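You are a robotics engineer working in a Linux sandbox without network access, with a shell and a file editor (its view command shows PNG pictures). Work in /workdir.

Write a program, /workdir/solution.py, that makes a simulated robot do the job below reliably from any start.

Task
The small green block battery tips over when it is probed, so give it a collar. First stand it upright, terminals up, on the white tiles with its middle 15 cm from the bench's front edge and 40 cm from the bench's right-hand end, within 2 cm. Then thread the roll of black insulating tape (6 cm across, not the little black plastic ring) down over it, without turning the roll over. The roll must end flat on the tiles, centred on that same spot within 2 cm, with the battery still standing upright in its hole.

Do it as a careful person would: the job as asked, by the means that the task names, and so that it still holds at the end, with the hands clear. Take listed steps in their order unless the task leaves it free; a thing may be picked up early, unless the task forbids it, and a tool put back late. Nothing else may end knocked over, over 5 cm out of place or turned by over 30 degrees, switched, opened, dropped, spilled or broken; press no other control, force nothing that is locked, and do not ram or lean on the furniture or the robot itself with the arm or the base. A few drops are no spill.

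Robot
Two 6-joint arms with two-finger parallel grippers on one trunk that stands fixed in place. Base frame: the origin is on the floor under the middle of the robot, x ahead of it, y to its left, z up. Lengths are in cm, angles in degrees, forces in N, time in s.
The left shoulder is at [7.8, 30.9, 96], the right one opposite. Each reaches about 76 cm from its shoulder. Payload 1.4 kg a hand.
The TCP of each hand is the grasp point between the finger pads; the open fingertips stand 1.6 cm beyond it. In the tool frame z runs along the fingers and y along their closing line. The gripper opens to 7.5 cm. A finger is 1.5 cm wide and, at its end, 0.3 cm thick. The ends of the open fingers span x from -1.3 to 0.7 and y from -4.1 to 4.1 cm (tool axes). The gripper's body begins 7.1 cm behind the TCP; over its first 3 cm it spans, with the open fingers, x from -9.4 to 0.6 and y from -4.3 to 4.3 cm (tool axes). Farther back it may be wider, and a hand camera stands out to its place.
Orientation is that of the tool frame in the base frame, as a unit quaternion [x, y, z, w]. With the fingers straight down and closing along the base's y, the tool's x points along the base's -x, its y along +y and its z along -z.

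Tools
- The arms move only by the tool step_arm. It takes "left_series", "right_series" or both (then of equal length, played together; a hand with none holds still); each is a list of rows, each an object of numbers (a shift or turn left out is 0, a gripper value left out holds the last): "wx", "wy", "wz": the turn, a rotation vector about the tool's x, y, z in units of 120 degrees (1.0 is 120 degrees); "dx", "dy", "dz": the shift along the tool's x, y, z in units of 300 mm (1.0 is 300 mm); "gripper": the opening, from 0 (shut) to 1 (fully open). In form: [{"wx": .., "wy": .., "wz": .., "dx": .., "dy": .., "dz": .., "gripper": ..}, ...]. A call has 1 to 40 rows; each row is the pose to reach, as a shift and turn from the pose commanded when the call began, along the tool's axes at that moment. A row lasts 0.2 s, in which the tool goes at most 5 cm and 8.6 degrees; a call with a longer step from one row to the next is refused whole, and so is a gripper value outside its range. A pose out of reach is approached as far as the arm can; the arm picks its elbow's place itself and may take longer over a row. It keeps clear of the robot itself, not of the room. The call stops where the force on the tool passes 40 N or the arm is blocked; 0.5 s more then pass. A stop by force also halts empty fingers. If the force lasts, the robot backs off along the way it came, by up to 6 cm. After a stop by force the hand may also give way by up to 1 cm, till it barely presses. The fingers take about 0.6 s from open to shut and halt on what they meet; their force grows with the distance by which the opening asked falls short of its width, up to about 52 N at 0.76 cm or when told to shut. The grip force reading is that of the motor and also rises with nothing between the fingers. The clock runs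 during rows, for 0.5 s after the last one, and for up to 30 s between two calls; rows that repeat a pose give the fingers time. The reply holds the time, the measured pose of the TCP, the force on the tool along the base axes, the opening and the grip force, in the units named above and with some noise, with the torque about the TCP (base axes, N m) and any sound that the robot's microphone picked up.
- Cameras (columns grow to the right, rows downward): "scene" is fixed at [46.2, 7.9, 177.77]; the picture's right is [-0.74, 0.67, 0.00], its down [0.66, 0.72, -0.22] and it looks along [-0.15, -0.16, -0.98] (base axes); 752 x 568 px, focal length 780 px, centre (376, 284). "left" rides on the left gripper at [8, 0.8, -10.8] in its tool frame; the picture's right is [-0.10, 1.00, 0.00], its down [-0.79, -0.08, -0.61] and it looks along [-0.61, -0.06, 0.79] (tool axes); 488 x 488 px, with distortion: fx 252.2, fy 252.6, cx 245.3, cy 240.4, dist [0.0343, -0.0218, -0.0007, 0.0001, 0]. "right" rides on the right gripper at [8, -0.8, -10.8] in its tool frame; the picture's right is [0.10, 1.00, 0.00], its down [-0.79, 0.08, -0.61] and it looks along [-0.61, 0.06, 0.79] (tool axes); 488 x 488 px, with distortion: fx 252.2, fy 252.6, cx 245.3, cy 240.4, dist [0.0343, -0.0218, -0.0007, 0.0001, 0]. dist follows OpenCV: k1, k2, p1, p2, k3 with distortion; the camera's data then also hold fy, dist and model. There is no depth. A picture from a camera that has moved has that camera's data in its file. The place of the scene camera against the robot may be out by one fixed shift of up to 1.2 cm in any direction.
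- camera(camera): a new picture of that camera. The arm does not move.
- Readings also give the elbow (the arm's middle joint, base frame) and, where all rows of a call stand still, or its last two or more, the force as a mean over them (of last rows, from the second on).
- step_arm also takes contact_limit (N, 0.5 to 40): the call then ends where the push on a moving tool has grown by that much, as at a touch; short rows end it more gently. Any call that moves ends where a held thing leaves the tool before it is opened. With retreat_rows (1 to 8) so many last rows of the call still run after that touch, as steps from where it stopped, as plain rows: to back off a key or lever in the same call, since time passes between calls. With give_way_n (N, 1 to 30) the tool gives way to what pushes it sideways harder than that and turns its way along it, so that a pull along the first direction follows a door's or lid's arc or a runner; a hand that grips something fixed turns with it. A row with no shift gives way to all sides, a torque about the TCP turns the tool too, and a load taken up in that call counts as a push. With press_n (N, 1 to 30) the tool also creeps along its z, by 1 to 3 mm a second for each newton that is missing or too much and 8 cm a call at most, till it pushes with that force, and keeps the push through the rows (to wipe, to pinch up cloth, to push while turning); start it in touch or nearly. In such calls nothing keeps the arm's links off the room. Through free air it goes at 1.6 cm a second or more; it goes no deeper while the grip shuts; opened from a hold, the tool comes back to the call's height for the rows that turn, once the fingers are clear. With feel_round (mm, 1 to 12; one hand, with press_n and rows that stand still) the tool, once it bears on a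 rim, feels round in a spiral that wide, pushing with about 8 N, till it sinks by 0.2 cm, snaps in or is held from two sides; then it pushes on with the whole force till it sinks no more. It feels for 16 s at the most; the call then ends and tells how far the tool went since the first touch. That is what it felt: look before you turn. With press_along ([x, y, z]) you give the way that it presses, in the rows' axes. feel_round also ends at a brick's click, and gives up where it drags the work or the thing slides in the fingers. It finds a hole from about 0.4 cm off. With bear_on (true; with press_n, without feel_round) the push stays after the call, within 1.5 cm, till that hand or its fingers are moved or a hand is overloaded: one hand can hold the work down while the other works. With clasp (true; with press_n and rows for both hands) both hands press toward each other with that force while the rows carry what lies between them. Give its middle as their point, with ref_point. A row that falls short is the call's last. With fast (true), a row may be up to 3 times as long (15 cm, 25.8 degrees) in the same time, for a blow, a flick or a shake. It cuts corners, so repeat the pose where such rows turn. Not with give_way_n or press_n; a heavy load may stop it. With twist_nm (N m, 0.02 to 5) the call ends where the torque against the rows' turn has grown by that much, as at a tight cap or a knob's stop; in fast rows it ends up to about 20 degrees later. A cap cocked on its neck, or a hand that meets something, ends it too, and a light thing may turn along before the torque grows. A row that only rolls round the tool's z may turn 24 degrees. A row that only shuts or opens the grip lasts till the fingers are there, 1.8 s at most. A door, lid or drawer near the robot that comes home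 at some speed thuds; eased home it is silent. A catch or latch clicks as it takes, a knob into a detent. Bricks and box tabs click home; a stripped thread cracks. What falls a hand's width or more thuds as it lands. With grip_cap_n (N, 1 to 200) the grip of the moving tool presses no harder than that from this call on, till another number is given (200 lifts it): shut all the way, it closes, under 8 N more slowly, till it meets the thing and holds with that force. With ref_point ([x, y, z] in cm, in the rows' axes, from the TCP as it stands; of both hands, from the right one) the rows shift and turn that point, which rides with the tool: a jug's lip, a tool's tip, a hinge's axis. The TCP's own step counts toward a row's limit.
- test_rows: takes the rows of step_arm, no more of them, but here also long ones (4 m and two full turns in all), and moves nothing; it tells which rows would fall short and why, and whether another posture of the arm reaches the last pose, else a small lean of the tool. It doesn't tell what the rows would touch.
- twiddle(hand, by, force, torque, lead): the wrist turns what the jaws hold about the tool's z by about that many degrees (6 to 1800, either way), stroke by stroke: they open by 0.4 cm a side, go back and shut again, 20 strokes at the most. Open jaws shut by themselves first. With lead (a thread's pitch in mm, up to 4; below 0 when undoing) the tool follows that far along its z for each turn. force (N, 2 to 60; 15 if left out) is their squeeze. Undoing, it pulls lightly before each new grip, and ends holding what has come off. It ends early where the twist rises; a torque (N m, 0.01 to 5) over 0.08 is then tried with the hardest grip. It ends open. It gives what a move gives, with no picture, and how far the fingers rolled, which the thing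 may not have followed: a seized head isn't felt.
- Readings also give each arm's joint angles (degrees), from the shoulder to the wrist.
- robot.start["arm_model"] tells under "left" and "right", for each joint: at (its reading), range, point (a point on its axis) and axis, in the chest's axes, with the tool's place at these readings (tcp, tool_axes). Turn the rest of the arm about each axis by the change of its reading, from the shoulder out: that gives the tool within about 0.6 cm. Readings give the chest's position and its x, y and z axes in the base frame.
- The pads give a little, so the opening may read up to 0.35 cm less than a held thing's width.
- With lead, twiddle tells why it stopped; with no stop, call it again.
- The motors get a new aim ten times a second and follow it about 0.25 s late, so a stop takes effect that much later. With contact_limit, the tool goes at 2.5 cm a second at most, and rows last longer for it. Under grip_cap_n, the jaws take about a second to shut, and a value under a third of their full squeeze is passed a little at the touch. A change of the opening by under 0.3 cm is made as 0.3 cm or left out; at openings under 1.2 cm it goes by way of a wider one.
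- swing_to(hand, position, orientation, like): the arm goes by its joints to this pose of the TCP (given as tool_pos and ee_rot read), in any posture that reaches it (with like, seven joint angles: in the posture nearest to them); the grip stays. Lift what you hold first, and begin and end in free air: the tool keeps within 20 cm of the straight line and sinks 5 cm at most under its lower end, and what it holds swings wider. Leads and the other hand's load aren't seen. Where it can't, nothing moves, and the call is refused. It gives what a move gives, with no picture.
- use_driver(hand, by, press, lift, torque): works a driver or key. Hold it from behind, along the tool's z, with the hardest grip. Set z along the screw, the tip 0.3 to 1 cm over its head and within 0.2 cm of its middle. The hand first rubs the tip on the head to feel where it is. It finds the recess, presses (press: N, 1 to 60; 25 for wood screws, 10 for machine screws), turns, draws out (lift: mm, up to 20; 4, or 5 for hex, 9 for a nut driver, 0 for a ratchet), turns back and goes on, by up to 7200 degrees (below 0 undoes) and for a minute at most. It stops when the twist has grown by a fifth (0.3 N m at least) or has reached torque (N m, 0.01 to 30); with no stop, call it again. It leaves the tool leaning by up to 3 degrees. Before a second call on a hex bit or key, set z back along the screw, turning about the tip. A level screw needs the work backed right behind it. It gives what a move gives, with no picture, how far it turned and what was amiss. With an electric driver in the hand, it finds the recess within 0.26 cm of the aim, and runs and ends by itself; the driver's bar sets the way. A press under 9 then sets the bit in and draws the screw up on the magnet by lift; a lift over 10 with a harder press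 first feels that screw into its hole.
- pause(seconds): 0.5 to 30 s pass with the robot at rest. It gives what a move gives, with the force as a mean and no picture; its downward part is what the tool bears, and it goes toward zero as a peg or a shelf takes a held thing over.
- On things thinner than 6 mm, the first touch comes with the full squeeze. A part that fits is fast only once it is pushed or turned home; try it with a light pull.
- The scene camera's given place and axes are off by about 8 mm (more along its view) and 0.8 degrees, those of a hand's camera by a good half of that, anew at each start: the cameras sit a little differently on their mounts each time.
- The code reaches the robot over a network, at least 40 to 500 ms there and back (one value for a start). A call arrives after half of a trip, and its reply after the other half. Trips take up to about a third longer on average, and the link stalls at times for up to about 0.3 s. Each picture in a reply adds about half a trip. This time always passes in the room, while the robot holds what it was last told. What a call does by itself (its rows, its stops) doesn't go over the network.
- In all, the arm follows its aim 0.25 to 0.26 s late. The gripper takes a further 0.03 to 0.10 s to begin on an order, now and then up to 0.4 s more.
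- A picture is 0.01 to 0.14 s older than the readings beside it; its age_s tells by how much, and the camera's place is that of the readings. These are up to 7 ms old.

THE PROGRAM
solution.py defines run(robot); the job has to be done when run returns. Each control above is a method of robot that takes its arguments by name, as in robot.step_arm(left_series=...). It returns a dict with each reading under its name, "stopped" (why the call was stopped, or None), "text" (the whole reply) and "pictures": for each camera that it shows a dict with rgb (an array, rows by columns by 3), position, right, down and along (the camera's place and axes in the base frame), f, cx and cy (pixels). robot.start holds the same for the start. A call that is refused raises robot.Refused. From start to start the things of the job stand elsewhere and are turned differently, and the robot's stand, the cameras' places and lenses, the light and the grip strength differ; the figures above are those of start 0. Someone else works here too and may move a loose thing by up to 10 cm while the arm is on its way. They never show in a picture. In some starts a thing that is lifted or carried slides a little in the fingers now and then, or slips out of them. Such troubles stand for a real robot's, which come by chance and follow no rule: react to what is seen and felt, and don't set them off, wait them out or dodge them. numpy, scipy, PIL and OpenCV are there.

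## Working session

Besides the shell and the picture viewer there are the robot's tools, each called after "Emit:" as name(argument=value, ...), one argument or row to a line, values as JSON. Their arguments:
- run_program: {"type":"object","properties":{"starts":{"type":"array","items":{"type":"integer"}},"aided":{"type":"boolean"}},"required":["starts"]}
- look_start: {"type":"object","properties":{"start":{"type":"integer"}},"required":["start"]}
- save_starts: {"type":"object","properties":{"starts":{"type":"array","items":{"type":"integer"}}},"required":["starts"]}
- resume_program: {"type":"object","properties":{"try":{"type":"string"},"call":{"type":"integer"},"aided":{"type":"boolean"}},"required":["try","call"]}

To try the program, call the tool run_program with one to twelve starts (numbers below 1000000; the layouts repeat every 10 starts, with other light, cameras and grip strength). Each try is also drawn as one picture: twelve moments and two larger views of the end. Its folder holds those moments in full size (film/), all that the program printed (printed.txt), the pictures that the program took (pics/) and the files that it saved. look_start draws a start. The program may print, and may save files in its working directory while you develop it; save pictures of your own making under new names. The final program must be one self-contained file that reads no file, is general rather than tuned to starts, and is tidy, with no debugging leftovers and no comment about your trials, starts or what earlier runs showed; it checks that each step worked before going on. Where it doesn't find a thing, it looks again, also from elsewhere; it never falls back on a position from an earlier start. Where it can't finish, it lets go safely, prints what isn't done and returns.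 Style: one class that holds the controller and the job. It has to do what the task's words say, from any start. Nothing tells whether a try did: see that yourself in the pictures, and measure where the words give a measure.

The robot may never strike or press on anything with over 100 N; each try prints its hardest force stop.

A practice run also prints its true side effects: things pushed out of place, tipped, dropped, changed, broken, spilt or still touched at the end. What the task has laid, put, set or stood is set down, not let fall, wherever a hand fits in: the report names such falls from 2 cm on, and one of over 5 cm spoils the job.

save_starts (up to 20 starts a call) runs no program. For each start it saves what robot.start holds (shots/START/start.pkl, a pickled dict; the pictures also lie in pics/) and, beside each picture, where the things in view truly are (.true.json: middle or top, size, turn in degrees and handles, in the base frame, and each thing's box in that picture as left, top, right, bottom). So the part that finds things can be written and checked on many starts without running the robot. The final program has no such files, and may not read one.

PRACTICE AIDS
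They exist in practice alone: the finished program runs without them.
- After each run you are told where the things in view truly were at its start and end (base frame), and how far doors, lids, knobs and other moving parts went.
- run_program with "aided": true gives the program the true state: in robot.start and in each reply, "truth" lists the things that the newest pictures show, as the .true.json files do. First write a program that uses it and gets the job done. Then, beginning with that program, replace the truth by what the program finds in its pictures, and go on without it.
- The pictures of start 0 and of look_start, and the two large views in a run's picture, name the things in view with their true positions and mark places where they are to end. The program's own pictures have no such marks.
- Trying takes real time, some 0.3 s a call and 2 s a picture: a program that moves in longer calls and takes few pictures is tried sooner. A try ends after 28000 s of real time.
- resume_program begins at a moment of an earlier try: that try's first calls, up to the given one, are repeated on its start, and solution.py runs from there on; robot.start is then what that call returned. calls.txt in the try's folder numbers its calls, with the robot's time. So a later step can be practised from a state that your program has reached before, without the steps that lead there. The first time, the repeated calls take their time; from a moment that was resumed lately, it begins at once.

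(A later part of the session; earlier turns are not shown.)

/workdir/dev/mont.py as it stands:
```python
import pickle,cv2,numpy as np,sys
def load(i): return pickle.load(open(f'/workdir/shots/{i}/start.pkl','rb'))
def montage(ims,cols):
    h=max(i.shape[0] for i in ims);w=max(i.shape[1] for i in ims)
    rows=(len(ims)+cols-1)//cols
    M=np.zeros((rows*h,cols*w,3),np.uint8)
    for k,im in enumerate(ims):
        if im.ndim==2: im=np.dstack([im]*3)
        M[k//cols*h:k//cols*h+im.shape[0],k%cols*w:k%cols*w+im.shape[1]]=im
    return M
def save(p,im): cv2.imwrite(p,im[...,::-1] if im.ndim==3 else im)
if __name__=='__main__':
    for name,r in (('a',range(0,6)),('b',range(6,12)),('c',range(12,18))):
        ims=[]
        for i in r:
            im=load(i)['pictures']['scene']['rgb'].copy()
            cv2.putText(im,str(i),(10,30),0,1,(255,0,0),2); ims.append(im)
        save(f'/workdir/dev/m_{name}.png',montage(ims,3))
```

View /workdir/dev/m_a.png

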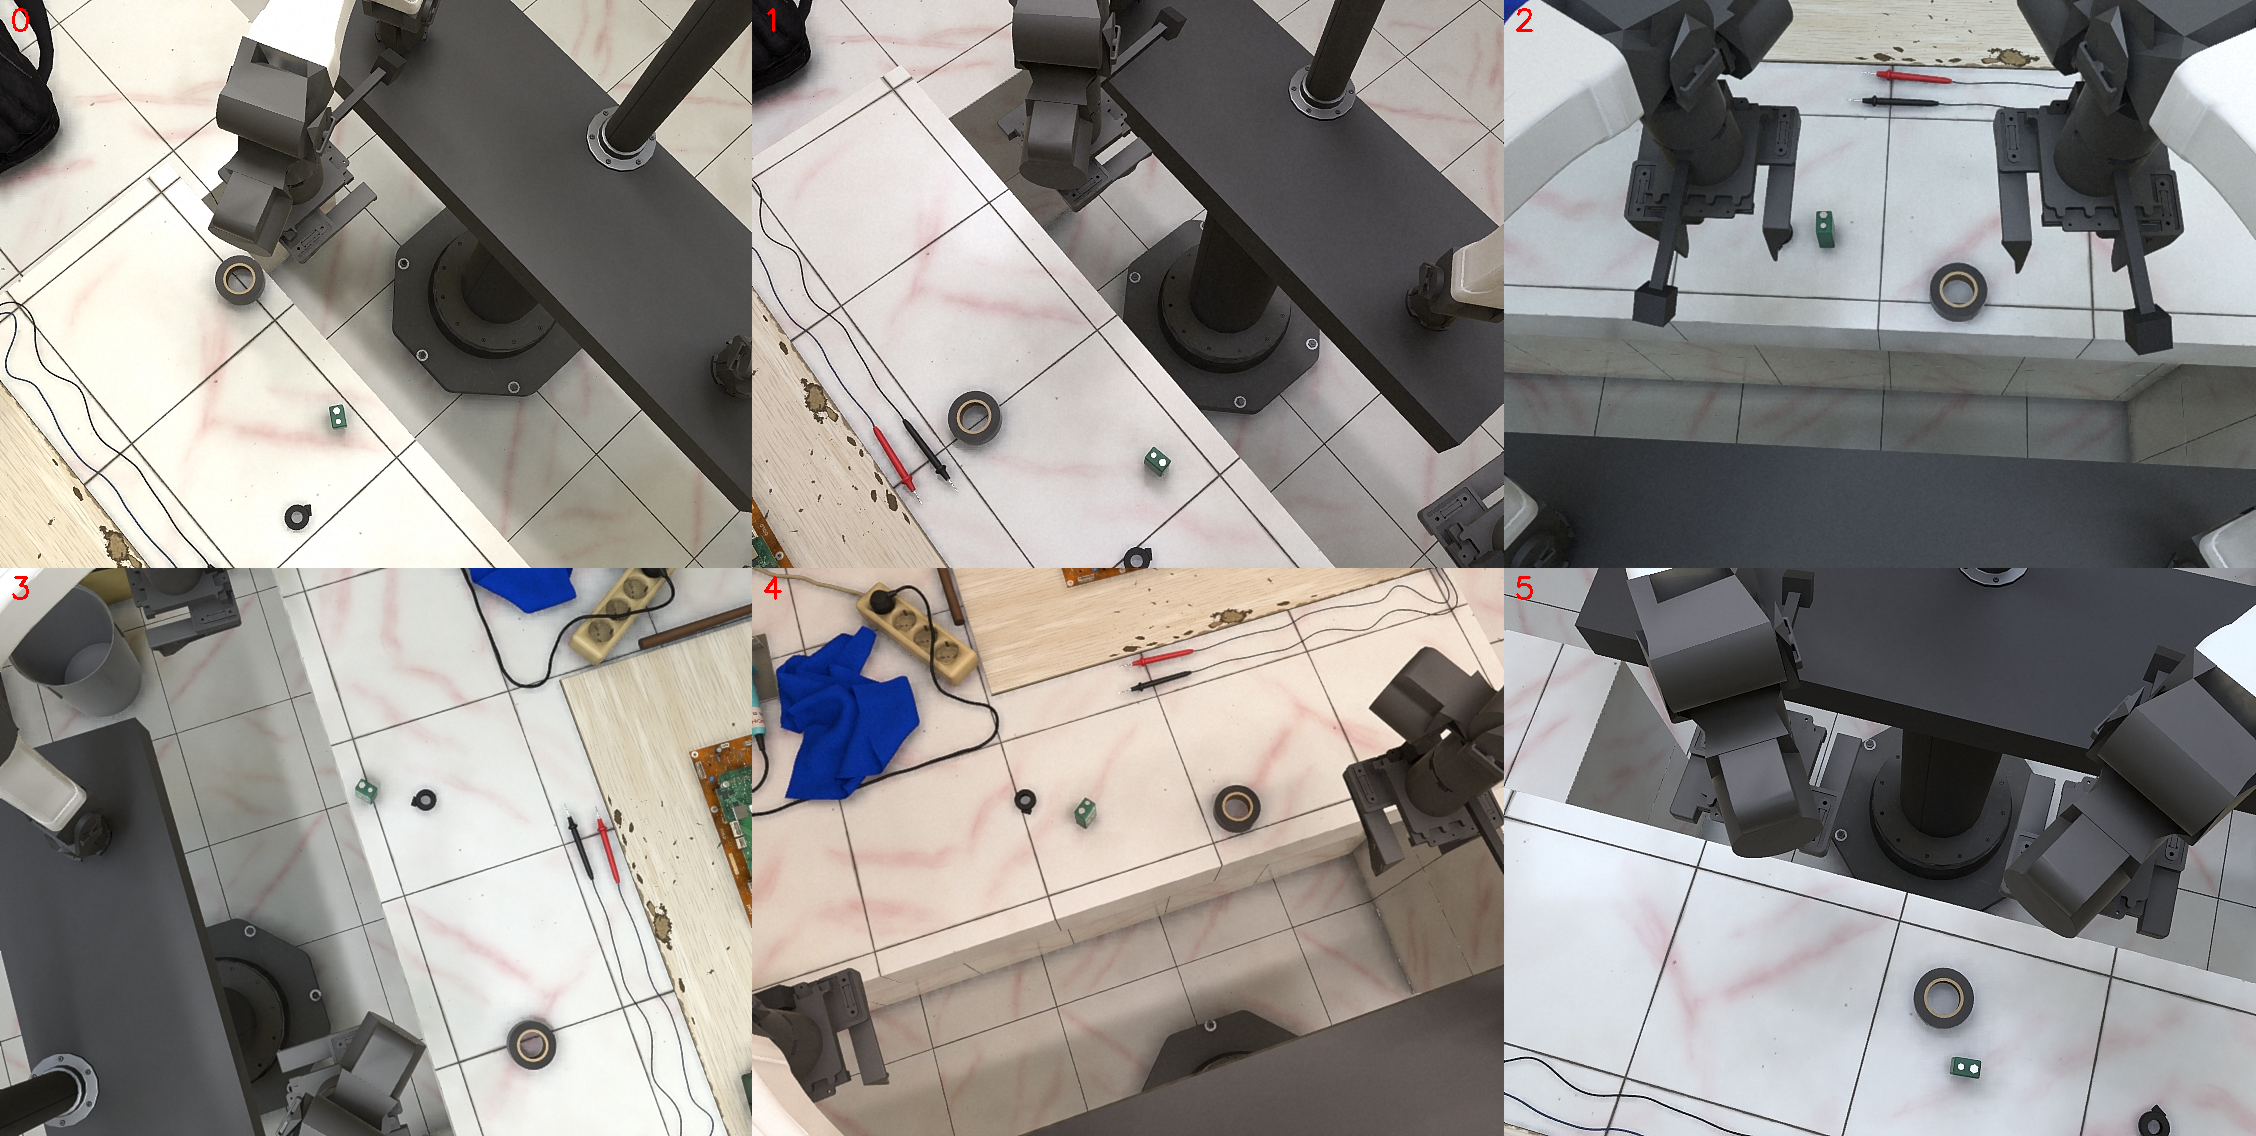

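View /workdir/dev/m_b.png

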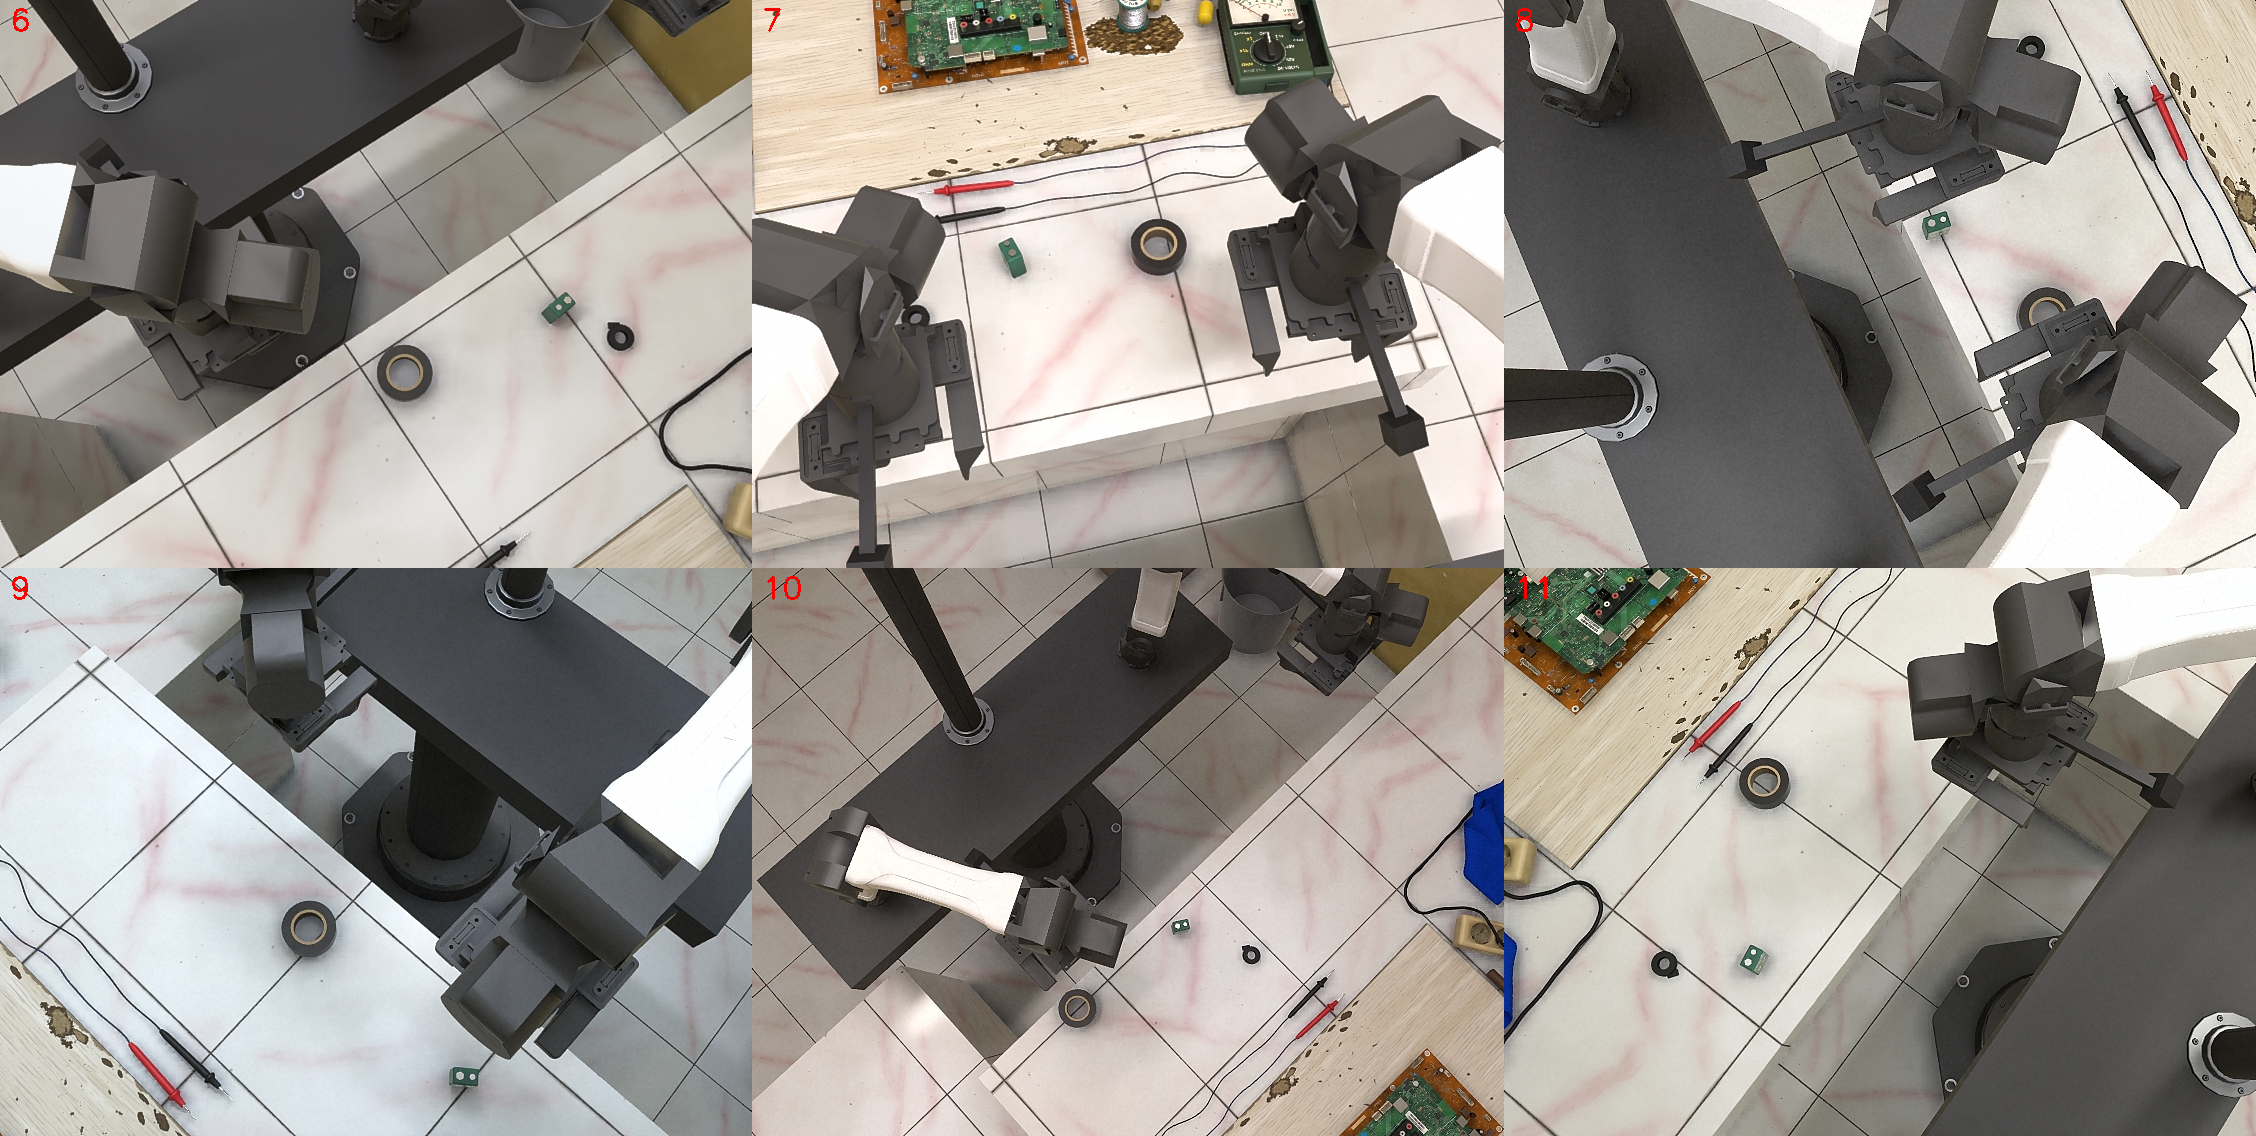

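```bash
cd /workdir; cat > dev/kin.py <<'E'
import numpy as np,pickle
from scipy.spatial.transform import Rotation as Rot
from scipy.optimize import least_squares
class Arm:
    def __init__(s,m,chest=(0,0,96)):
        s.at=np.array(m['at']);s.rng=np.array(m['range']);s.pt=np.array(m['point'])+chest;s.ax=np.array(m['axis'])
        s.tcp=np.array(m['tcp'])+chest;s.R=np.array(m['tool_axes']).T
        u,_,v=np.linalg.svd(s.R);s.R=u@v
        s.free=[i for i in range(7) if s.rng[i,1]>s.rng[i,0]]
    def fk(s,q):
        p=s.tcp.copy();R=s.R.copy()
        for i in s.free[::-1]:
            r=Rot.from_rotvec(s.ax[i]/np.linalg.norm(s.ax[i])*np.radians(q[i]-s.at[i])).as_matrix()
            p=r@(p-s.pt[i])+s.pt[i];R=r@R
        return p,R
    def ik(s,p,R,q0=None):
        q=np.array(s.at if q0 is None else q0,float)
        def f(x):
            q[s.free]=x;pp,RR=s.fk(q)
            return np.r_[pp-p,20*Rot.from_matrix(RR@R.T).as_rotvec()]
        lo=s.rng[s.free,0].copy();hi=s.rng[s.free,1].copy();lo[2]=14
        r=least_squares(f,np.clip(q[s.free],lo+1e-3,hi-1e-3),bounds=(lo,hi))
        q[s.free]=r.x
        return q,np.linalg.norm(r.fun)
def tool(az,tilt):
    R0=np.diag([-1.,1,-1])
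    return Rot.from_euler('z',az,degrees=True).as_matrix()@Rot.from_euler('y',-tilt,degrees=True).as_matrix()@R0
if __name__=='__main__':
    s=pickle.load(open('/workdir/shots/0/start.pkl','rb'))
    np.set_printoptions(precision=1,suppress=True,linewidth=200)
    for h in ('right','left'):
      A=Arm(s['arm_model'][h])
      for tilt in (-30,-20,-10,0,10,20,25,30,35,40):
        for az in range(-150,151,15):
            q,e=A.ik(np.array([55,1,82.]),tool(az,tilt))
            if e<0.05: print(h,tilt,az,q)
E
python3 dev/kin.py
python3 - <<'E'
import sys;sys.path.insert(0,'/workdir/dev')
from mont import *
import json
ims=[]
for i in (0,2,5,7,8,9,12,18):
  s=load(i)
  for cam in ('right','scene','left'):
    t=json.load(open(f'/workdir/shots/{i}/pics/000_{cam}.true.json'))
    for th in t['things']:
        if th['name'] in('insulating tape','green block battery') and 'box' in th and len(ims)<24:
            b=th['box'];cx,cy=(b[0]+b[2])//2,(b[1]+b[3])//2
            im=cv2.getRectSubPix(s['pictures'][cam]['rgb'],(76,76),(cx,cy))
            ims.append(cv2.resize(im,None,fx=3,fy=3,interpolation=cv2.INTER_CUBIC))
save('/workdir/dev/z.png',montage(ims,6))
E
```

```text
right -30 -90 [ 21.1  66.8   0.   48.2  53.2  62.2 114. ]
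right -30 150 [  43.9   72.5    0.    36.8   61.6  118.7 -108.4]
right -20 -90 [ 23.4  72.    0.   33.3  66.4  71.7 114.7]
right 25 15 [33.3 70.5  0.  31.2 54.4 97.6 16.6]
right 25 30 [32.4 68.7  0.  34.9 51.4 91.   2.2]
right 25 45 [ 31.6  69.6   0.   33.   52.9  84.4 -12.2]
right 25 60 [ 30.9  74.6   0.   22.8  60.4  78.1 -26.8]
right 30 -15 [ 35.8  73.9   0.   24.7  61.3 112.8  46.7]
right 30 0 [ 34.9  64.9   0.   43.2  46.6 106.6  31.1]
right 30 15 [33.7 61.4  0.  50.4 39.5 99.2 16.4]
right 30 30 [32.5 60.2  0.  53.  36.9 91.3  2.2]
right 30 45 [ 31.3  60.8   0.   51.6  38.2  83.2 -12. ]
right 30 60 [ 30.1  63.5   0.   46.   43.9  75.6 -26.5]
right 30 75 [ 29.1  69.8   0.   33.1  55.2  69.  -41.8]
right 35 -15 [ 36.9  65.7   0.   42.5  48.5 116.8  46.3]
right 35 0 [ 35.7  59.2   0.   55.9  35.3 109.6  30.5]
right 35 15 [ 34.3  56.    0.   62.6  28.  100.9  16. ]
right 35 30 [32.6 54.8  0.  65.  25.2 91.5  2.1]
right 35 45 [ 30.9  55.4   0.   63.7  26.6  82.  -11.6]
right 35 60 [ 29.3  58.    0.   58.5  32.5  73.  -25.9]
right 35 75 [ 28.   63.2   0.   47.7  43.6  65.2 -41.3]
right 35 90 [ 27.1  79.6   0.   14.   68.7  59.3 -58. ]
right 40 -30 [ 39.1  78.    0.   18.6  66.7 126.9  63.5]
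right 40 -15 [ 38.1  61.3   0.   52.8  39.2 120.9  45.6]
right 40 0 [ 36.6  55.2   0.   65.5  25.3 112.6  29.7]
right 40 15 [ 34.8  52.1   0.   72.2  17.4 102.6  15.4]
right 40 30 [32.7 51.   0.  74.6 14.4 91.7  2. ]
right 40 45 [ 30.5  51.6   0.   73.3  16.   80.7 -11.2]
right 40 60 [ 28.5  54.    0.   68.   22.3  70.4 -25.1]
right 40 75 [ 26.9  59.    0.   57.6  34.2  61.4 -40.5]
right 40 90 [ 25.8  69.2   0.   36.5  54.3  54.6 -57.8]
left -30 -150 [  42.3   66.     0.    49.7   54.3  118.4 -110.2]
left -30 90 [ 19.   64.8   0.   52.1  52.4  61.8 111.7]
left -20 -150 [  39.9   69.6    0.    38.2   65.1  108.7 -111.2]
left -20 90 [ 21.4  68.3   0.   40.7  63.4  71.4 112.6]
left 25 -75 [ 28.4  75.2   0.   21.1  65.9  72.1 -43.8]
left 25 -60 [ 29.   67.2   0.   37.6  53.5  77.4 -28.5]
left 25 -45 [ 29.8  64.3   0.   43.4  48.   83.6 -13.8]
left 25 -30 [30.7 63.5  0.  45.1 46.4 90.3  0.6]
left 25 -15 [31.5 64.5  0.  43.1 48.3 96.9 15. ]
left 25 0 [ 32.3  67.5   0.   36.8  54.1 103.   29.8]
left 25 15 [ 32.9  77.8   0.   15.9  69.  108.3  45.1]
left 30 -75 [ 27.3  65.1   0.   42.3  51.4  68.3 -43.6]
left 30 -60 [ 28.2  60.1   0.   52.7  41.1  74.7 -28.2]
left 30 -45 [ 29.4  57.6   0.   57.9  35.5  82.3 -13.6]
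left 30 -30 [30.7 56.8  0.  59.4 33.8 90.3  0.6]
left 30 -15 [31.9 57.7  0.  57.6 35.8 98.4 14.8]
left 30 0 [ 33.1  60.4   0.   52.   41.8 105.8  29.5]
left 30 15 [ 34.1  65.7   0.   41.   52.5 112.2  44.9]
left 35 -90 [ 25.2  70.    0.   33.2  60.1  58.7 -60.1]
left 35 -75 [ 26.1  60.2   0.   53.3  41.8  64.4 -43.2]
left 35 -60 [ 27.4  55.3   0.   63.4  30.8  72.  -27.6]
left 35 -45 [ 29.   52.8   0.   68.6  24.6  80.9 -13.2]
left 35 -30 [30.7 52.1  0.  70.2 22.7 90.4  0.6]
left 35 -15 [32.4 53.   0.  68.3 25.  99.9 14.4]
left 35 0 [ 34.   55.6   0.   62.7  31.5 108.7  28.9]
left 35 15 [ 35.2  60.7   0.   52.2  42.9 116.2  44.5]
left 35 30 [ 36.1  71.5   0.   30.2  62.4 121.6  61.6]
left 40 -90 [ 23.9  65.8   0.   43.1  52.4  54.  -60. ]
left 40 -75 [ 25.   56.7   0.   61.9  33.1  60.5 -42.4]
left 40 -60 [ 26.6  51.8   0.   72.1  21.1  69.3 -26.8]
left 40 -45 [ 28.5  49.3   0.   77.5  14.4  79.5 -12.8]
left 40 -30 [30.7 48.6  0.  79.1 12.3 90.5  0.6]
left 40 -15 [ 32.9  49.5   0.   77.2  14.8 101.4  13.9]
left 40 0 [ 34.8  52.1   0.   71.4  21.9 111.5  28.1]
left 40 15 [ 36.4  57.2   0.   60.7  34.4 120.2  43.8]
left 40 30 [ 37.4  66.9   0.   40.8  54.5 126.4  61.5]
```

View /workdir/dev/z.png

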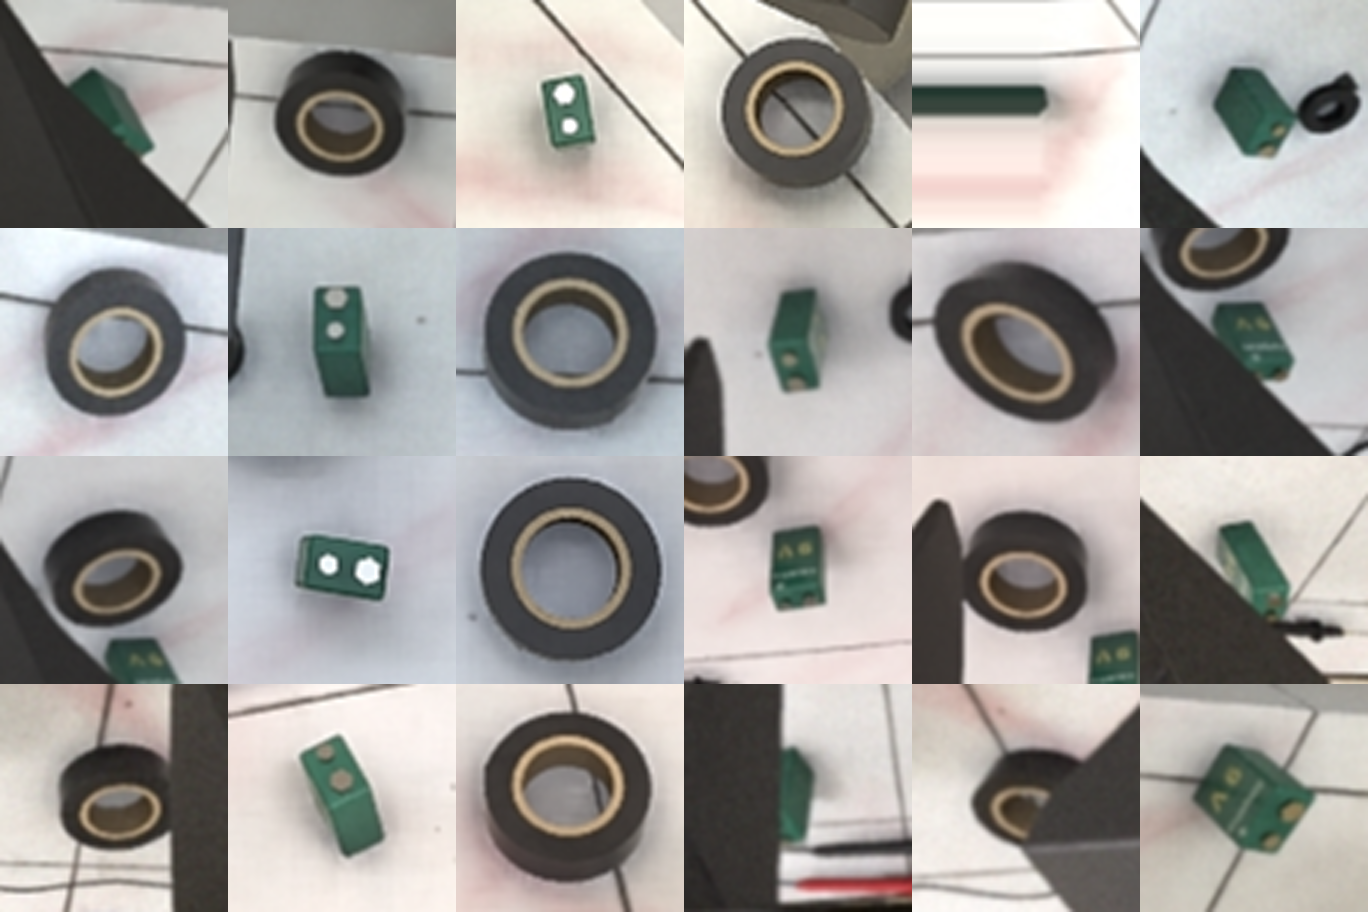

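```bash
cd /workdir; cat > dev/kin.py <<'E'
import numpy as np,pickle,cv2
from scipy.spatial.transform import Rotation as Rot
def rot(v): return cv2.Rodrigues(np.asarray(v,float))[0]
def rotvec(R): return Rot.from_matrix(R).as_rotvec()
class Arm:
    def __init__(s,m,chest=(0,0,96)):
        s.free=[i for i in range(7) if m['range'][i][1]>m['range'][i][0]]
        s.at=np.array(m['at'])[s.free];s.rng=np.array(m['range'])[s.free];s.pt=(np.array(m['point'])+chest)[s.free];s.ax=np.array(m['axis'])[s.free]
        s.ax/=np.linalg.norm(s.ax,axis=1)[:,None]
        s.tcp=np.array(m['tcp'])+chest;s.R=np.array(m['tool_axes']).T
        u,_,v=np.linalg.svd(s.R);s.R=u@v
        s.rng[2,0]=20
    def fk(s,q,full=False):
        R=np.eye(3);t=np.zeros(3);P=[];A=[]
        for i in range(6):
            P.append(R@s.pt[i]+t);A.append(R@s.ax[i])
            r=rot(s.ax[i]*np.radians(q[i]-s.at[i]))
            t=t+R@(s.pt[i]-r@s.pt[i]);R=R@r
        if full: return R@s.tcp+t,R@s.R,np.array(P),np.array(A)
        return R@s.tcp+t,R@s.R
    def ik(s,p,R,q0=None):
        if q0 is None:
            d=p-s.pt[0];b=np.degrees(np.arctan2(d[1],d[0]));sg=s.ax[0,2]
            h=np.degrees(np.arctan2(R[1,1],R[0,1]))-90
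            roll=(b-h+180)%360-180
            q0=[sg*b,45,65,50,90,np.clip(roll*-s.ax[5,2],-110,110)]
        q=np.array(q0,float)
        for it in range(40):
            pp,RR,P,A=s.fk(q,True)
            e=np.r_[p-pp,20*rotvec(R@RR.T)]
            if np.linalg.norm(e)<0.01:break
            J=np.vstack([np.cross(A,pp-P).T,20*A.T])
            dq=np.degrees(np.linalg.solve(J.T@J+0.5*np.eye(6),J.T@e))
            dq*=min(1,25/abs(dq).max())
            q=np.clip(q+dq,s.rng[:,0],s.rng[:,1])
        return q,np.linalg.norm(e)
    def margin(s,p,R):
        q,e=s.ik(p,R)
        return (-1 if e>0.05 else min((q-s.rng[:,0]).min(),(s.rng[:,1]-q).min())),q
def tool(az,tilt):
    return rot([0,0,np.radians(az)])@rot([0,-np.radians(tilt),0])@np.diag([-1.,1,-1])
if __name__=='__main__':
    s=pickle.load(open('/workdir/shots/0/start.pkl','rb'))
    np.set_printoptions(precision=1,suppress=True,linewidth=200)
    A=Arm(s['arm_model']['right'])
    for r in (35,42,48,53,56,59,62,65):
      print('r',r)
      for tilt in (-35,-30,-25,-20,-10,0,10,20,30,40):
        row=''
        for az in range(-150,151,10):
            m=min(A.margin(np.array([6+r,-30,z]),tool(az,tilt))[0] for z in (81.2,88))
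            row+=' .' if m<0 else '%2d'%min(m/2,9)
        print('%4d'%tilt,row)
E
time python3 dev/kin.py
```

```text
r 35
 -35  . . 2 9 9 9 9 8 4 0 . . . . . . . . . . . 0 4 8 9 9 9 9 2 . .
 -30  . . 1 8 9 9 9 9 6 3 0 . . . . . . . . . 0 3 6 9 9 9 9 8 1 . .
 -25  . . 1 7 9 9 9 9 8 5 2 0 . . . . . . . 0 2 5 8 9 9 9 9 7 1 . .
 -20  . . 0 6 9 9 9 9 9 7 5 3 2 1 0 0 0 1 2 3 5 7 9 9 9 9 9 6 0 . .
 -10  . . . 4 9 9 9 9 9 9 9 9 8 7 7 7 7 7 8 9 9 9 9 9 9 9 9 4 . . .
   0  . . . 2 7 9 9 9 9 9 9 9 9 9 9 9 9 9 9 9 9 9 9 9 9 9 7 2 . . .
  10  . . . . 4 9 9 9 9 9 9 9 9 9 9 9 9 9 9 9 9 9 9 9 9 9 4 . . . .
  20  . . . . 2 7 9 9 9 9 9 9 9 9 9 9 9 9 9 9 9 9 9 9 9 7 2 . . . .
  30  . . . . . 4 9 9 9 9 9 9 9 9 9 9 9 9 9 9 9 9 9 9 9 4 . . . . .
  40  . . . . . 0 6 9 9 9 9 9 9 9 9 9 9 9 9 9 9 9 9 9 6 0 . . . . .
r 42
 -35  . . 0 6 9 9 8 2 . . . . . . . . . . . . . . . 2 8 9 9 6 0 . .
 -30  . . 0 6 9 9 9 4 . . . . . . . . . . . . . . . 4 9 9 9 6 0 . .
 -25  . . . 5 9 9 9 6 1 . . . . . . . . . . . . . 1 6 9 9 9 5 . . .
 -20  . . . 4 9 9 9 7 4 0 . . . . . . . . . . . 0 3 7 9 9 9 4 . . .
 -10  . . . 3 8 9 9 9 7 5 3 2 0 . . . . . 0 2 3 5 7 9 9 9 8 3 . . .
   0  . . . 1 6 9 9 9 9 9 9 9 8 8 8 8 8 8 8 9 9 9 9 9 9 9 6 1 . . .
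  10  . . . . 4 9 9 9 9 9 9 9 9 9 9 9 9 9 9 9 9 9 9 9 9 9 4 . . . .
  20  . . . . 2 7 9 9 9 9 9 9 9 9 9 9 9 9 9 9 9 9 9 9 9 7 2 . . . .
  30  . . . . . 4 9 9 9 9 9 9 9 9 9 9 9 9 9 9 9 9 9 9 9 4 . . . . .
  40  . . . . . 1 7 9 9 9 9 9 9 9 9 9 9 9 9 9 9 9 9 9 7 1 . . . . .
r 48
 -35  . . . 5 9 9 1 . . . . . . . . . . . . . . . . . 1 9 9 5 . . .
 -30  . . . 4 9 9 2 . . . . . . . . . . . . . . . . . 2 9 9 4 . . .
 -25  . . . 4 9 9 3 . . . . . . . . . . . . . . . . . 3 9 9 4 . . .
 -20  . . . 4 9 9 4 . . . . . . . . . . . . . . . . . 4 9 9 4 . . .
 -10  . . . 2 8 8 5 1 . . . . . . . . . . . . . . . 1 5 8 8 2 . . .
   0  . . . 1 6 6 5 4 3 1 . . . . . . . . . . . 1 3 4 5 6 6 1 . . .
  10  . . . . 4 4 5 6 7 8 8 9 9 9 9 9 9 9 9 9 8 8 7 6 5 4 4 . . . .
  20  . . . . . 2 5 7 9 9 9 9 9 9 9 9 9 9 9 9 9 9 9 7 5 2 . . . . .
  30  . . . . . . 3 8 9 9 9 9 9 9 9 9 9 9 9 9 9 9 9 8 3 . . . . . .
  40  . . . . . . 1 8 9 9 9 9 9 9 9 9 9 9 9 9 9 9 9 8 1 . . . . . .
r 53
 -35  . . . 4 9 . . . . . . . . . . . . . . . . . . . . . 9 4 . . .
 -30  . . . 4 9 . . . . . . . . . . . . . . . . . . . . . 9 4 . . .
 -25  . . . 3 8 . . . . . . . . . . . . . . . . . . . . . 8 3 . . .
 -20  . . . 3 7 . . . . . . . . . . . . . . . . . . . . . 7 3 . . .
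 -10  . . . 2 3 . . . . . . . . . . . . . . . . . . . . . 3 2 . . .
   0  . . . . . . . . . . . . . . . . . . . . . . . . . . . . . . .
  10  . . . . . . . . . . . . . . . . . . . . . . . . . . . . . . .
  20  . . . . . . . . . . 5 8 9 9 9 9 9 9 9 8 5 . . . . . . . . . .
  30  . . . . . . . . 5 9 9 9 9 9 9 9 9 9 9 9 9 9 5 . . . . . . . .
  40  . . . . . . . . 9 9 9 9 9 9 9 9 9 9 9 9 9 9 9 . . . . . . . .
r 56
 -35  . . . 3 1 . . . . . . . . . . . . . . . . . . . . . 1 3 . . .
 -30  . . . 3 . . . . . . . . . . . . . . . . . . . . . . . 3 . . .
 -25  . . . 3 . . . . . . . . . . . . . . . . . . . . . . . 3 . . .
 -20  . . . 3 . . . . . . . . . . . . . . . . . . . . . . . 3 . . .
 -10  . . . . . . . . . . . . . . . . . . . . . . . . . . . . . . .
   0  . . . . . . . . . . . . . . . . . . . . . . . . . . . . . . .
  10  . . . . . . . . . . . . . . . . . . . . . . . . . . . . . . .
  20  . . . . . . . . . . . . . . . . . . . . . . . . . . . . . . .
  30  . . . . . . . . . . 3 9 9 9 9 9 9 9 9 9 3 . . . . . . . . . .
  40  . . . . . . . . . 8 9 9 9 9 9 9 9 9 9 9 9 8 . . . . . . . . .
r 59
 -35  . . . 3 . . . . . . . . . . . . . . . . . . . . . . . 3 . . .
 -30  . . . . . . . . . . . . . . . . . . . . . . . . . . . . . . .
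 -25  . . . . . . . . . . . . . . . . . . . . . . . . . . . . . . .
 -20  . . . . . . . . . . . . . . . . . . . . . . . . . . . . . . .
 -10  . . . . . . . . . . . . . . . . . . . . . . . . . . . . . . .
   0  . . . . . . . . . . . . . . . . . . . . . . . . . . . . . . .
  10  . . . . . . . . . . . . . . . . . . . . . . . . . . . . . . .
  20  . . . . . . . . . . . . . . . . . . . . . . . . . . . . . . .
  30  . . . . . . . . . . . . . . 4 5 4 . . . . . . . . . . . . . .
  40  . . . . . . . . . . 1 9 9 9 9 9 9 9 9 9 1 . . . . . . . . . .
r 62
 -35  . . . . . . . . . . . . . . . . . . . . . . . . . . . . . . .
 -30  . . . . . . . . . . . . . . . . . . . . . . . . . . . . . . .
 -25  . . . . . . . . . . . . . . . . . . . . . . . . . . . . . . .
 -20  . . . . . . . . . . . . . . . . . . . . . . . . . . . . . . .
 -10  . . . . . . . . . . . . . . . . . . . . . . . . . . . . . . .
   0  . . . . . . . . . . . . . . . . . . . . . . . . . . . . . . .
  10  . . . . . . . . . . . . . . . . . . . . . . . . . . . . . . .
  20  . . . . . . . . . . . . . . . . . . . . . . . . . . . . . . .
  30  . . . . . . . . . . . . . . . . . . . . . . . . . . . . . . .
  40  . . . . . . . . . . . . 2 9 9 9 9 9 2 . . . . . . . . . . . .
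r 65
 -35  . . . . . . . . . . . . . . . . . . . . . . . . . . . . . . .
 -30  . . . . . . . . . . . . . . . . . . . . . . . . . . . . . . .
 -25  . . . . . . . . . . . . . . . . . . . . . . . . . . . . . . .
 -20  . . . . . . . . . . . . . . . . . . . . . . . . . . . . . . .
 -10  . . . . . . . . . . . . . . . . . . . . . . . . . . . . . . .
   0  . . . . . . . . . . . . . . . . . . . . . . . . . . . . . . .
  10  . . . . . . . . . . . . . . . . . . . . . . . . . . . . . . .
  20  . . . . . . . . . . . . . . . . . . . . . . . . . . . . . . .
  30  . . . . . . . . . . . . . . . . . . . . . . . . . . . . . . .
  40  . . . . . . . . . . . . . . . . . . . . . . . . . . . . . . .
real	0m45.085s
user	0m45.042s
sys	0m0.092s
```

```bash
cd /workdir; cat > dev/rec.py <<'E'


# ---- development recorder ----
import pickle as _pickle
class _Rec:
    def __init__(s, robot):
        s._r = robot; s.start = robot.start; s.Refused = robot.Refused
        s.log = [('start', {}, robot.start)]
    def __getattr__(s, n):
        f = getattr(s._r, n)
        def g(**k):
            r = f(**k); s.log.append((n, k, r)); return r
        return g
_run = run
def run(robot):
    r = _Rec(robot)
    try:
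        _run(r)
    finally:
        _pickle.dump(r.log, open('log.pkl', 'wb'))
E
cat > dev/ex1.py <<'E'
import numpy as np,cv2
from scipy.spatial.transform import Rotation as Rot
def rot(v): return cv2.Rodrigues(np.asarray(v,float))[0]
def tool(az,tilt):
    return rot([0,0,np.radians(az)])@rot([0,-np.radians(tilt),0])@np.diag([-1.,1,-1])
def run(robot):
    np.set_printoptions(precision=2,suppress=True,linewidth=200)
    print(robot.start.keys())
    def swing(h,p,az,tilt,pic=True):
        R=tool(az,tilt)
        try:
            r=robot.swing_to(hand=h,position=list(map(float,p)),orientation=Rot.from_matrix(R).as_quat().tolist())
        except robot.Refused as e:
            print('refused',p,az,tilt,e);return
        print(h,p,az,tilt,'t',r['time_s'],'err',np.array(r[h+'_tool_pos'])-p,np.degrees((Rot.from_quat(r[h+'_ee_rot'])*Rot.from_matrix(R).inv()).as_rotvec()),r[h+'_joint angles'],r[h+'_contact_force'],r['stopped'],list(r['pictures']))
        if pic: r=robot.camera(camera=h)
        return r
    r=swing('right',(45,-25,105),0,0);print(r['text'],r.keys())
    swing('right',(55,-20,110),0,10)
    swing('right',(50,-35,100),0,10)
    swing('right',(45,-15,110),90,0)
    swing('right',(55,-15,100),20,20)
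    swing('right',(55,1,100),30,30)
    swing('right',(55,1,90),30,30)
    swing('right',(43.2,-19.6,92),15,30)
    swing('right',(43.2,-19.6,87),15,30)
    robot.camera(camera='scene')
    r=robot.step_arm(right_series=[dict(gripper=0.0)]);print(r['text'],list(r['pictures']))
    r=robot.step_arm(right_series=[dict(gripper=1.0)])
    swing('right',(43.2,-19.6,100),15,30)
    swing('right',(35,-25,100),0,0)
    swing('left',(45,30,105),0,0)
    swing('left',(50,15,105),-20,10)
    swing('left',(55,1,100),-30,30)
    swing('left',(55,1,90),-30,30)
    swing('left',(45.4,1.9,92),-30,30)
    swing('left',(45.4,1.9,88),-30,30)
    robot.camera(camera='scene')
    swing('left',(50,10,92),-70,30)
    r=swing('left',(55,1,92),-30,30,False)
    # small steps
    h='left';R=tool(-30,30);p0=np.array(r[h+'_tool_pos']);c=np.zeros(3)
    u=np.array([np.cos(np.radians(-30)),np.sin(np.radians(-30)),0]);v=np.array([-u[1],u[0],0]);w=np.array([0,0,1.]);B=np.array([u,v,w])
    for d in [v*.2]*6+[-v*.2]*9+[v*.2]*3+[u*.2]*5+[-u*.2]*8+[-w*.4]*5+[w*.4]*5:
        c+=d;t=R.T@d/30
        r=robot.step_arm(left_series=[dict(dx=t[0],dy=t[1],dz=t[2])])
        print('cmd',B@c,'got',B@(np.array(r[h+'_tool_pos'])-[55,1,92]),r[h+'_joint angles'],r[h+'_contact_force'],r['time_s'])
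E
cat dev/ex1.py dev/rec.py > solution.py
```

```text
(no output)
```

Emit:
run_program(
  starts=[0],
  aided=true,
)

```text
start 0: the program crashed; ended at 0 s after 1 calls; force stops 0; side effects: none; picture: runs/002_start0/film.png
truly, at the start (base frame, cm): green block battery middle [45.4, 1.9, 82.0], turned 59.0 degrees; tiled bench top [83.8, 35.5, 79.6], turned -90.0 degrees; insulating tape middle [43.2, -19.6, 80.5], turned -95.0 degrees; black plastic ring middle [56.6, 7.4, 80.0], turned -90.0 degrees; black test lead middle [68.8, -20.8, 79.9]
truly, at the end (base frame, cm): green block battery middle [45.4, 1.9, 82.0], turned 59.0 degrees; tiled bench top [83.8, 35.5, 79.6], turned -90.0 degrees; insulating tape middle [43.2, -19.6, 80.5], turned -95.0 degrees; black plastic ring middle [56.6, 7.4, 80.0], turned -90.0 degrees; black test lead middle [68.8, -20.8, 79.9]
dict_keys(['stopped', 'text', 'time_s', 'left_tool_pos', 'left_ee_rot', 'left_contact_force', 'left_wrist_torque', 'left_finger_gap', 'left_grip_force', 'left_joint angles', 'left_elbow', 'right_tool_pos', 'right_ee_rot', 'right_contact_force', 'right_wrist_torque', 'right_finger_gap', 'right_grip_force', 'right_joint angles', 'right_elbow', 'chest position', 'chest axes', 'truth', 'pictures', 'arm_model'])
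refused (45, -25, 105) 0 0 it found no way there; nothing moved
Traceback (most recent call last):
  File "solution.py", line 65, in run
    _run(r)
    ~~~~^^^
  File "solution.py", line 18, in run
    r=swing('right',(45,-25,105),0,0);print(r['text'],r.keys())
                                            ~^^^^^^^^
TypeError: 'NoneType' object is not subscriptable
```

```bash
cd /workdir; python3 - <<'E'
import sys;sys.path.insert(0,'dev')
from kin import *
s=pickle.load(open('/workdir/shots/0/start.pkl','rb'))
np.set_printoptions(precision=1,suppress=True,linewidth=200)
for h,p,az,t in [('right',(38,-25,100),0,0),('right',(45,-20,105),0,15),('right',(45,-35,100),0,10),('right',(38,-15,103),90,0),('right',(50,-15,100),20,25),('right',(53,0,98),30,35),('right',(55,1,90),30,30),('right',(43.2,-19.6,92),15,30),('right',(43.2,-19.6,100),15,30),('left',(40,30,103),0,5),('left',(48,15,103),-20,22),('left',(53,1,98),-30,35),('left',(55,1,92),-30,30),('left',(50,10,92),-70,30)]:
    print(h,p,az,t,Arm(s['arm_model'][h]).margin(np.array(p,float),tool(az,t)))
E
python3 - <<'E'
s=open('/workdir/dev/ex1.py').read()
for a,b in [("(45,-25,105),0,0","(38,-25,100),0,0"),("(55,-20,110),0,10","(45,-20,105),0,15"),("(50,-35,100),0,10","(45,-35,100),0,10"),("(45,-15,110),90,0","(38,-15,103),90,0"),("(55,-15,100),20,20","(50,-15,100),20,25"),("(55,1,100),30,30","(53,0,98),30,35"),("(45,30,105),0,0","(40,30,103),0,5"),("(50,15,105),-20,10","(48,15,103),-20,22"),("(55,1,100),-30,30","(53,1,98),-30,35")]:
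    assert a in s;s=s.replace(a,b)
open('/workdir/dev/ex1.py','w').write(s)
E
cat dev/ex1.py dev/rec.py > solution.py
```

```text
right (38, -25, 100) 0 0 (np.float64(3.7914218191396003), array([ 7.8, 21.7, 74.1, 84.2, 90. ,  7.8]))
right (45, -20, 105) 0 15 (np.float64(1.2833134707793619), array([14.4, 30.7, 48. , 86.7, 93.7, 13.9]))
right (45, -35, 100) 0 10 (np.float64(9.44195683844643), array([-7.1, 29.1, 62.4, 78.6, 88.8, -6.9]))
right (38, -15, 103) 90 0 (-1, array([ 31.2,  25.2,  61.8,  88. ,  90. , -58.8]))
right (50, -15, 100) 20 25 (np.float64(25.317843041706283), array([18.7, 31. , 61.3, 62.7, 89.5, -1.1]))
right (53, 0, 98) 30 35 (np.float64(23.830219103351055), array([32.8, 46.3, 43.8, 54.9, 91.6,  2.3]))
right (55, 1, 90) 30 30 (np.float64(15.319597017288658), array([32.5, 59.9, 35.3, 54.8, 91.3,  2.2]))
right (43.2, -19.6, 92) 15 30 (np.float64(58.00933394672413), array([ 15.7,   9.2, 110.8,  30. ,  90.3,   0.6]))
right (43.2, -19.6, 100) 15 30 (np.float64(39.93902321065449), array([15.7,  7. , 94.9, 48.1, 90.3,  0.6]))
left (40, 30, 103) 0 5 (np.float64(0.9147858023420525), array([ 0. , 22.3, 65.6, 87.1, 90. ,  0. ]))
left (48, 15, 103) -20 22 (np.float64(14.077248483602773), array([19.6, 31.8, 52.3, 73.9, 89.9, -0.3]))
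left (53, 1, 98) -30 35 (np.float64(27.66739944680358), array([31.9, 44.1, 47.7, 53.3, 91.1,  1.5]))
left (55, 1, 92) -30 30 (np.float64(18.374938415659514), array([30.7, 55.8, 38.4, 55.8, 90.3,  0.6]))
left (50, 10, 92) -70 30 (np.float64(36.37918662422246), array([ 20.4,  36.1,  71.8,  51.6,  67.6, -45.5]))
```

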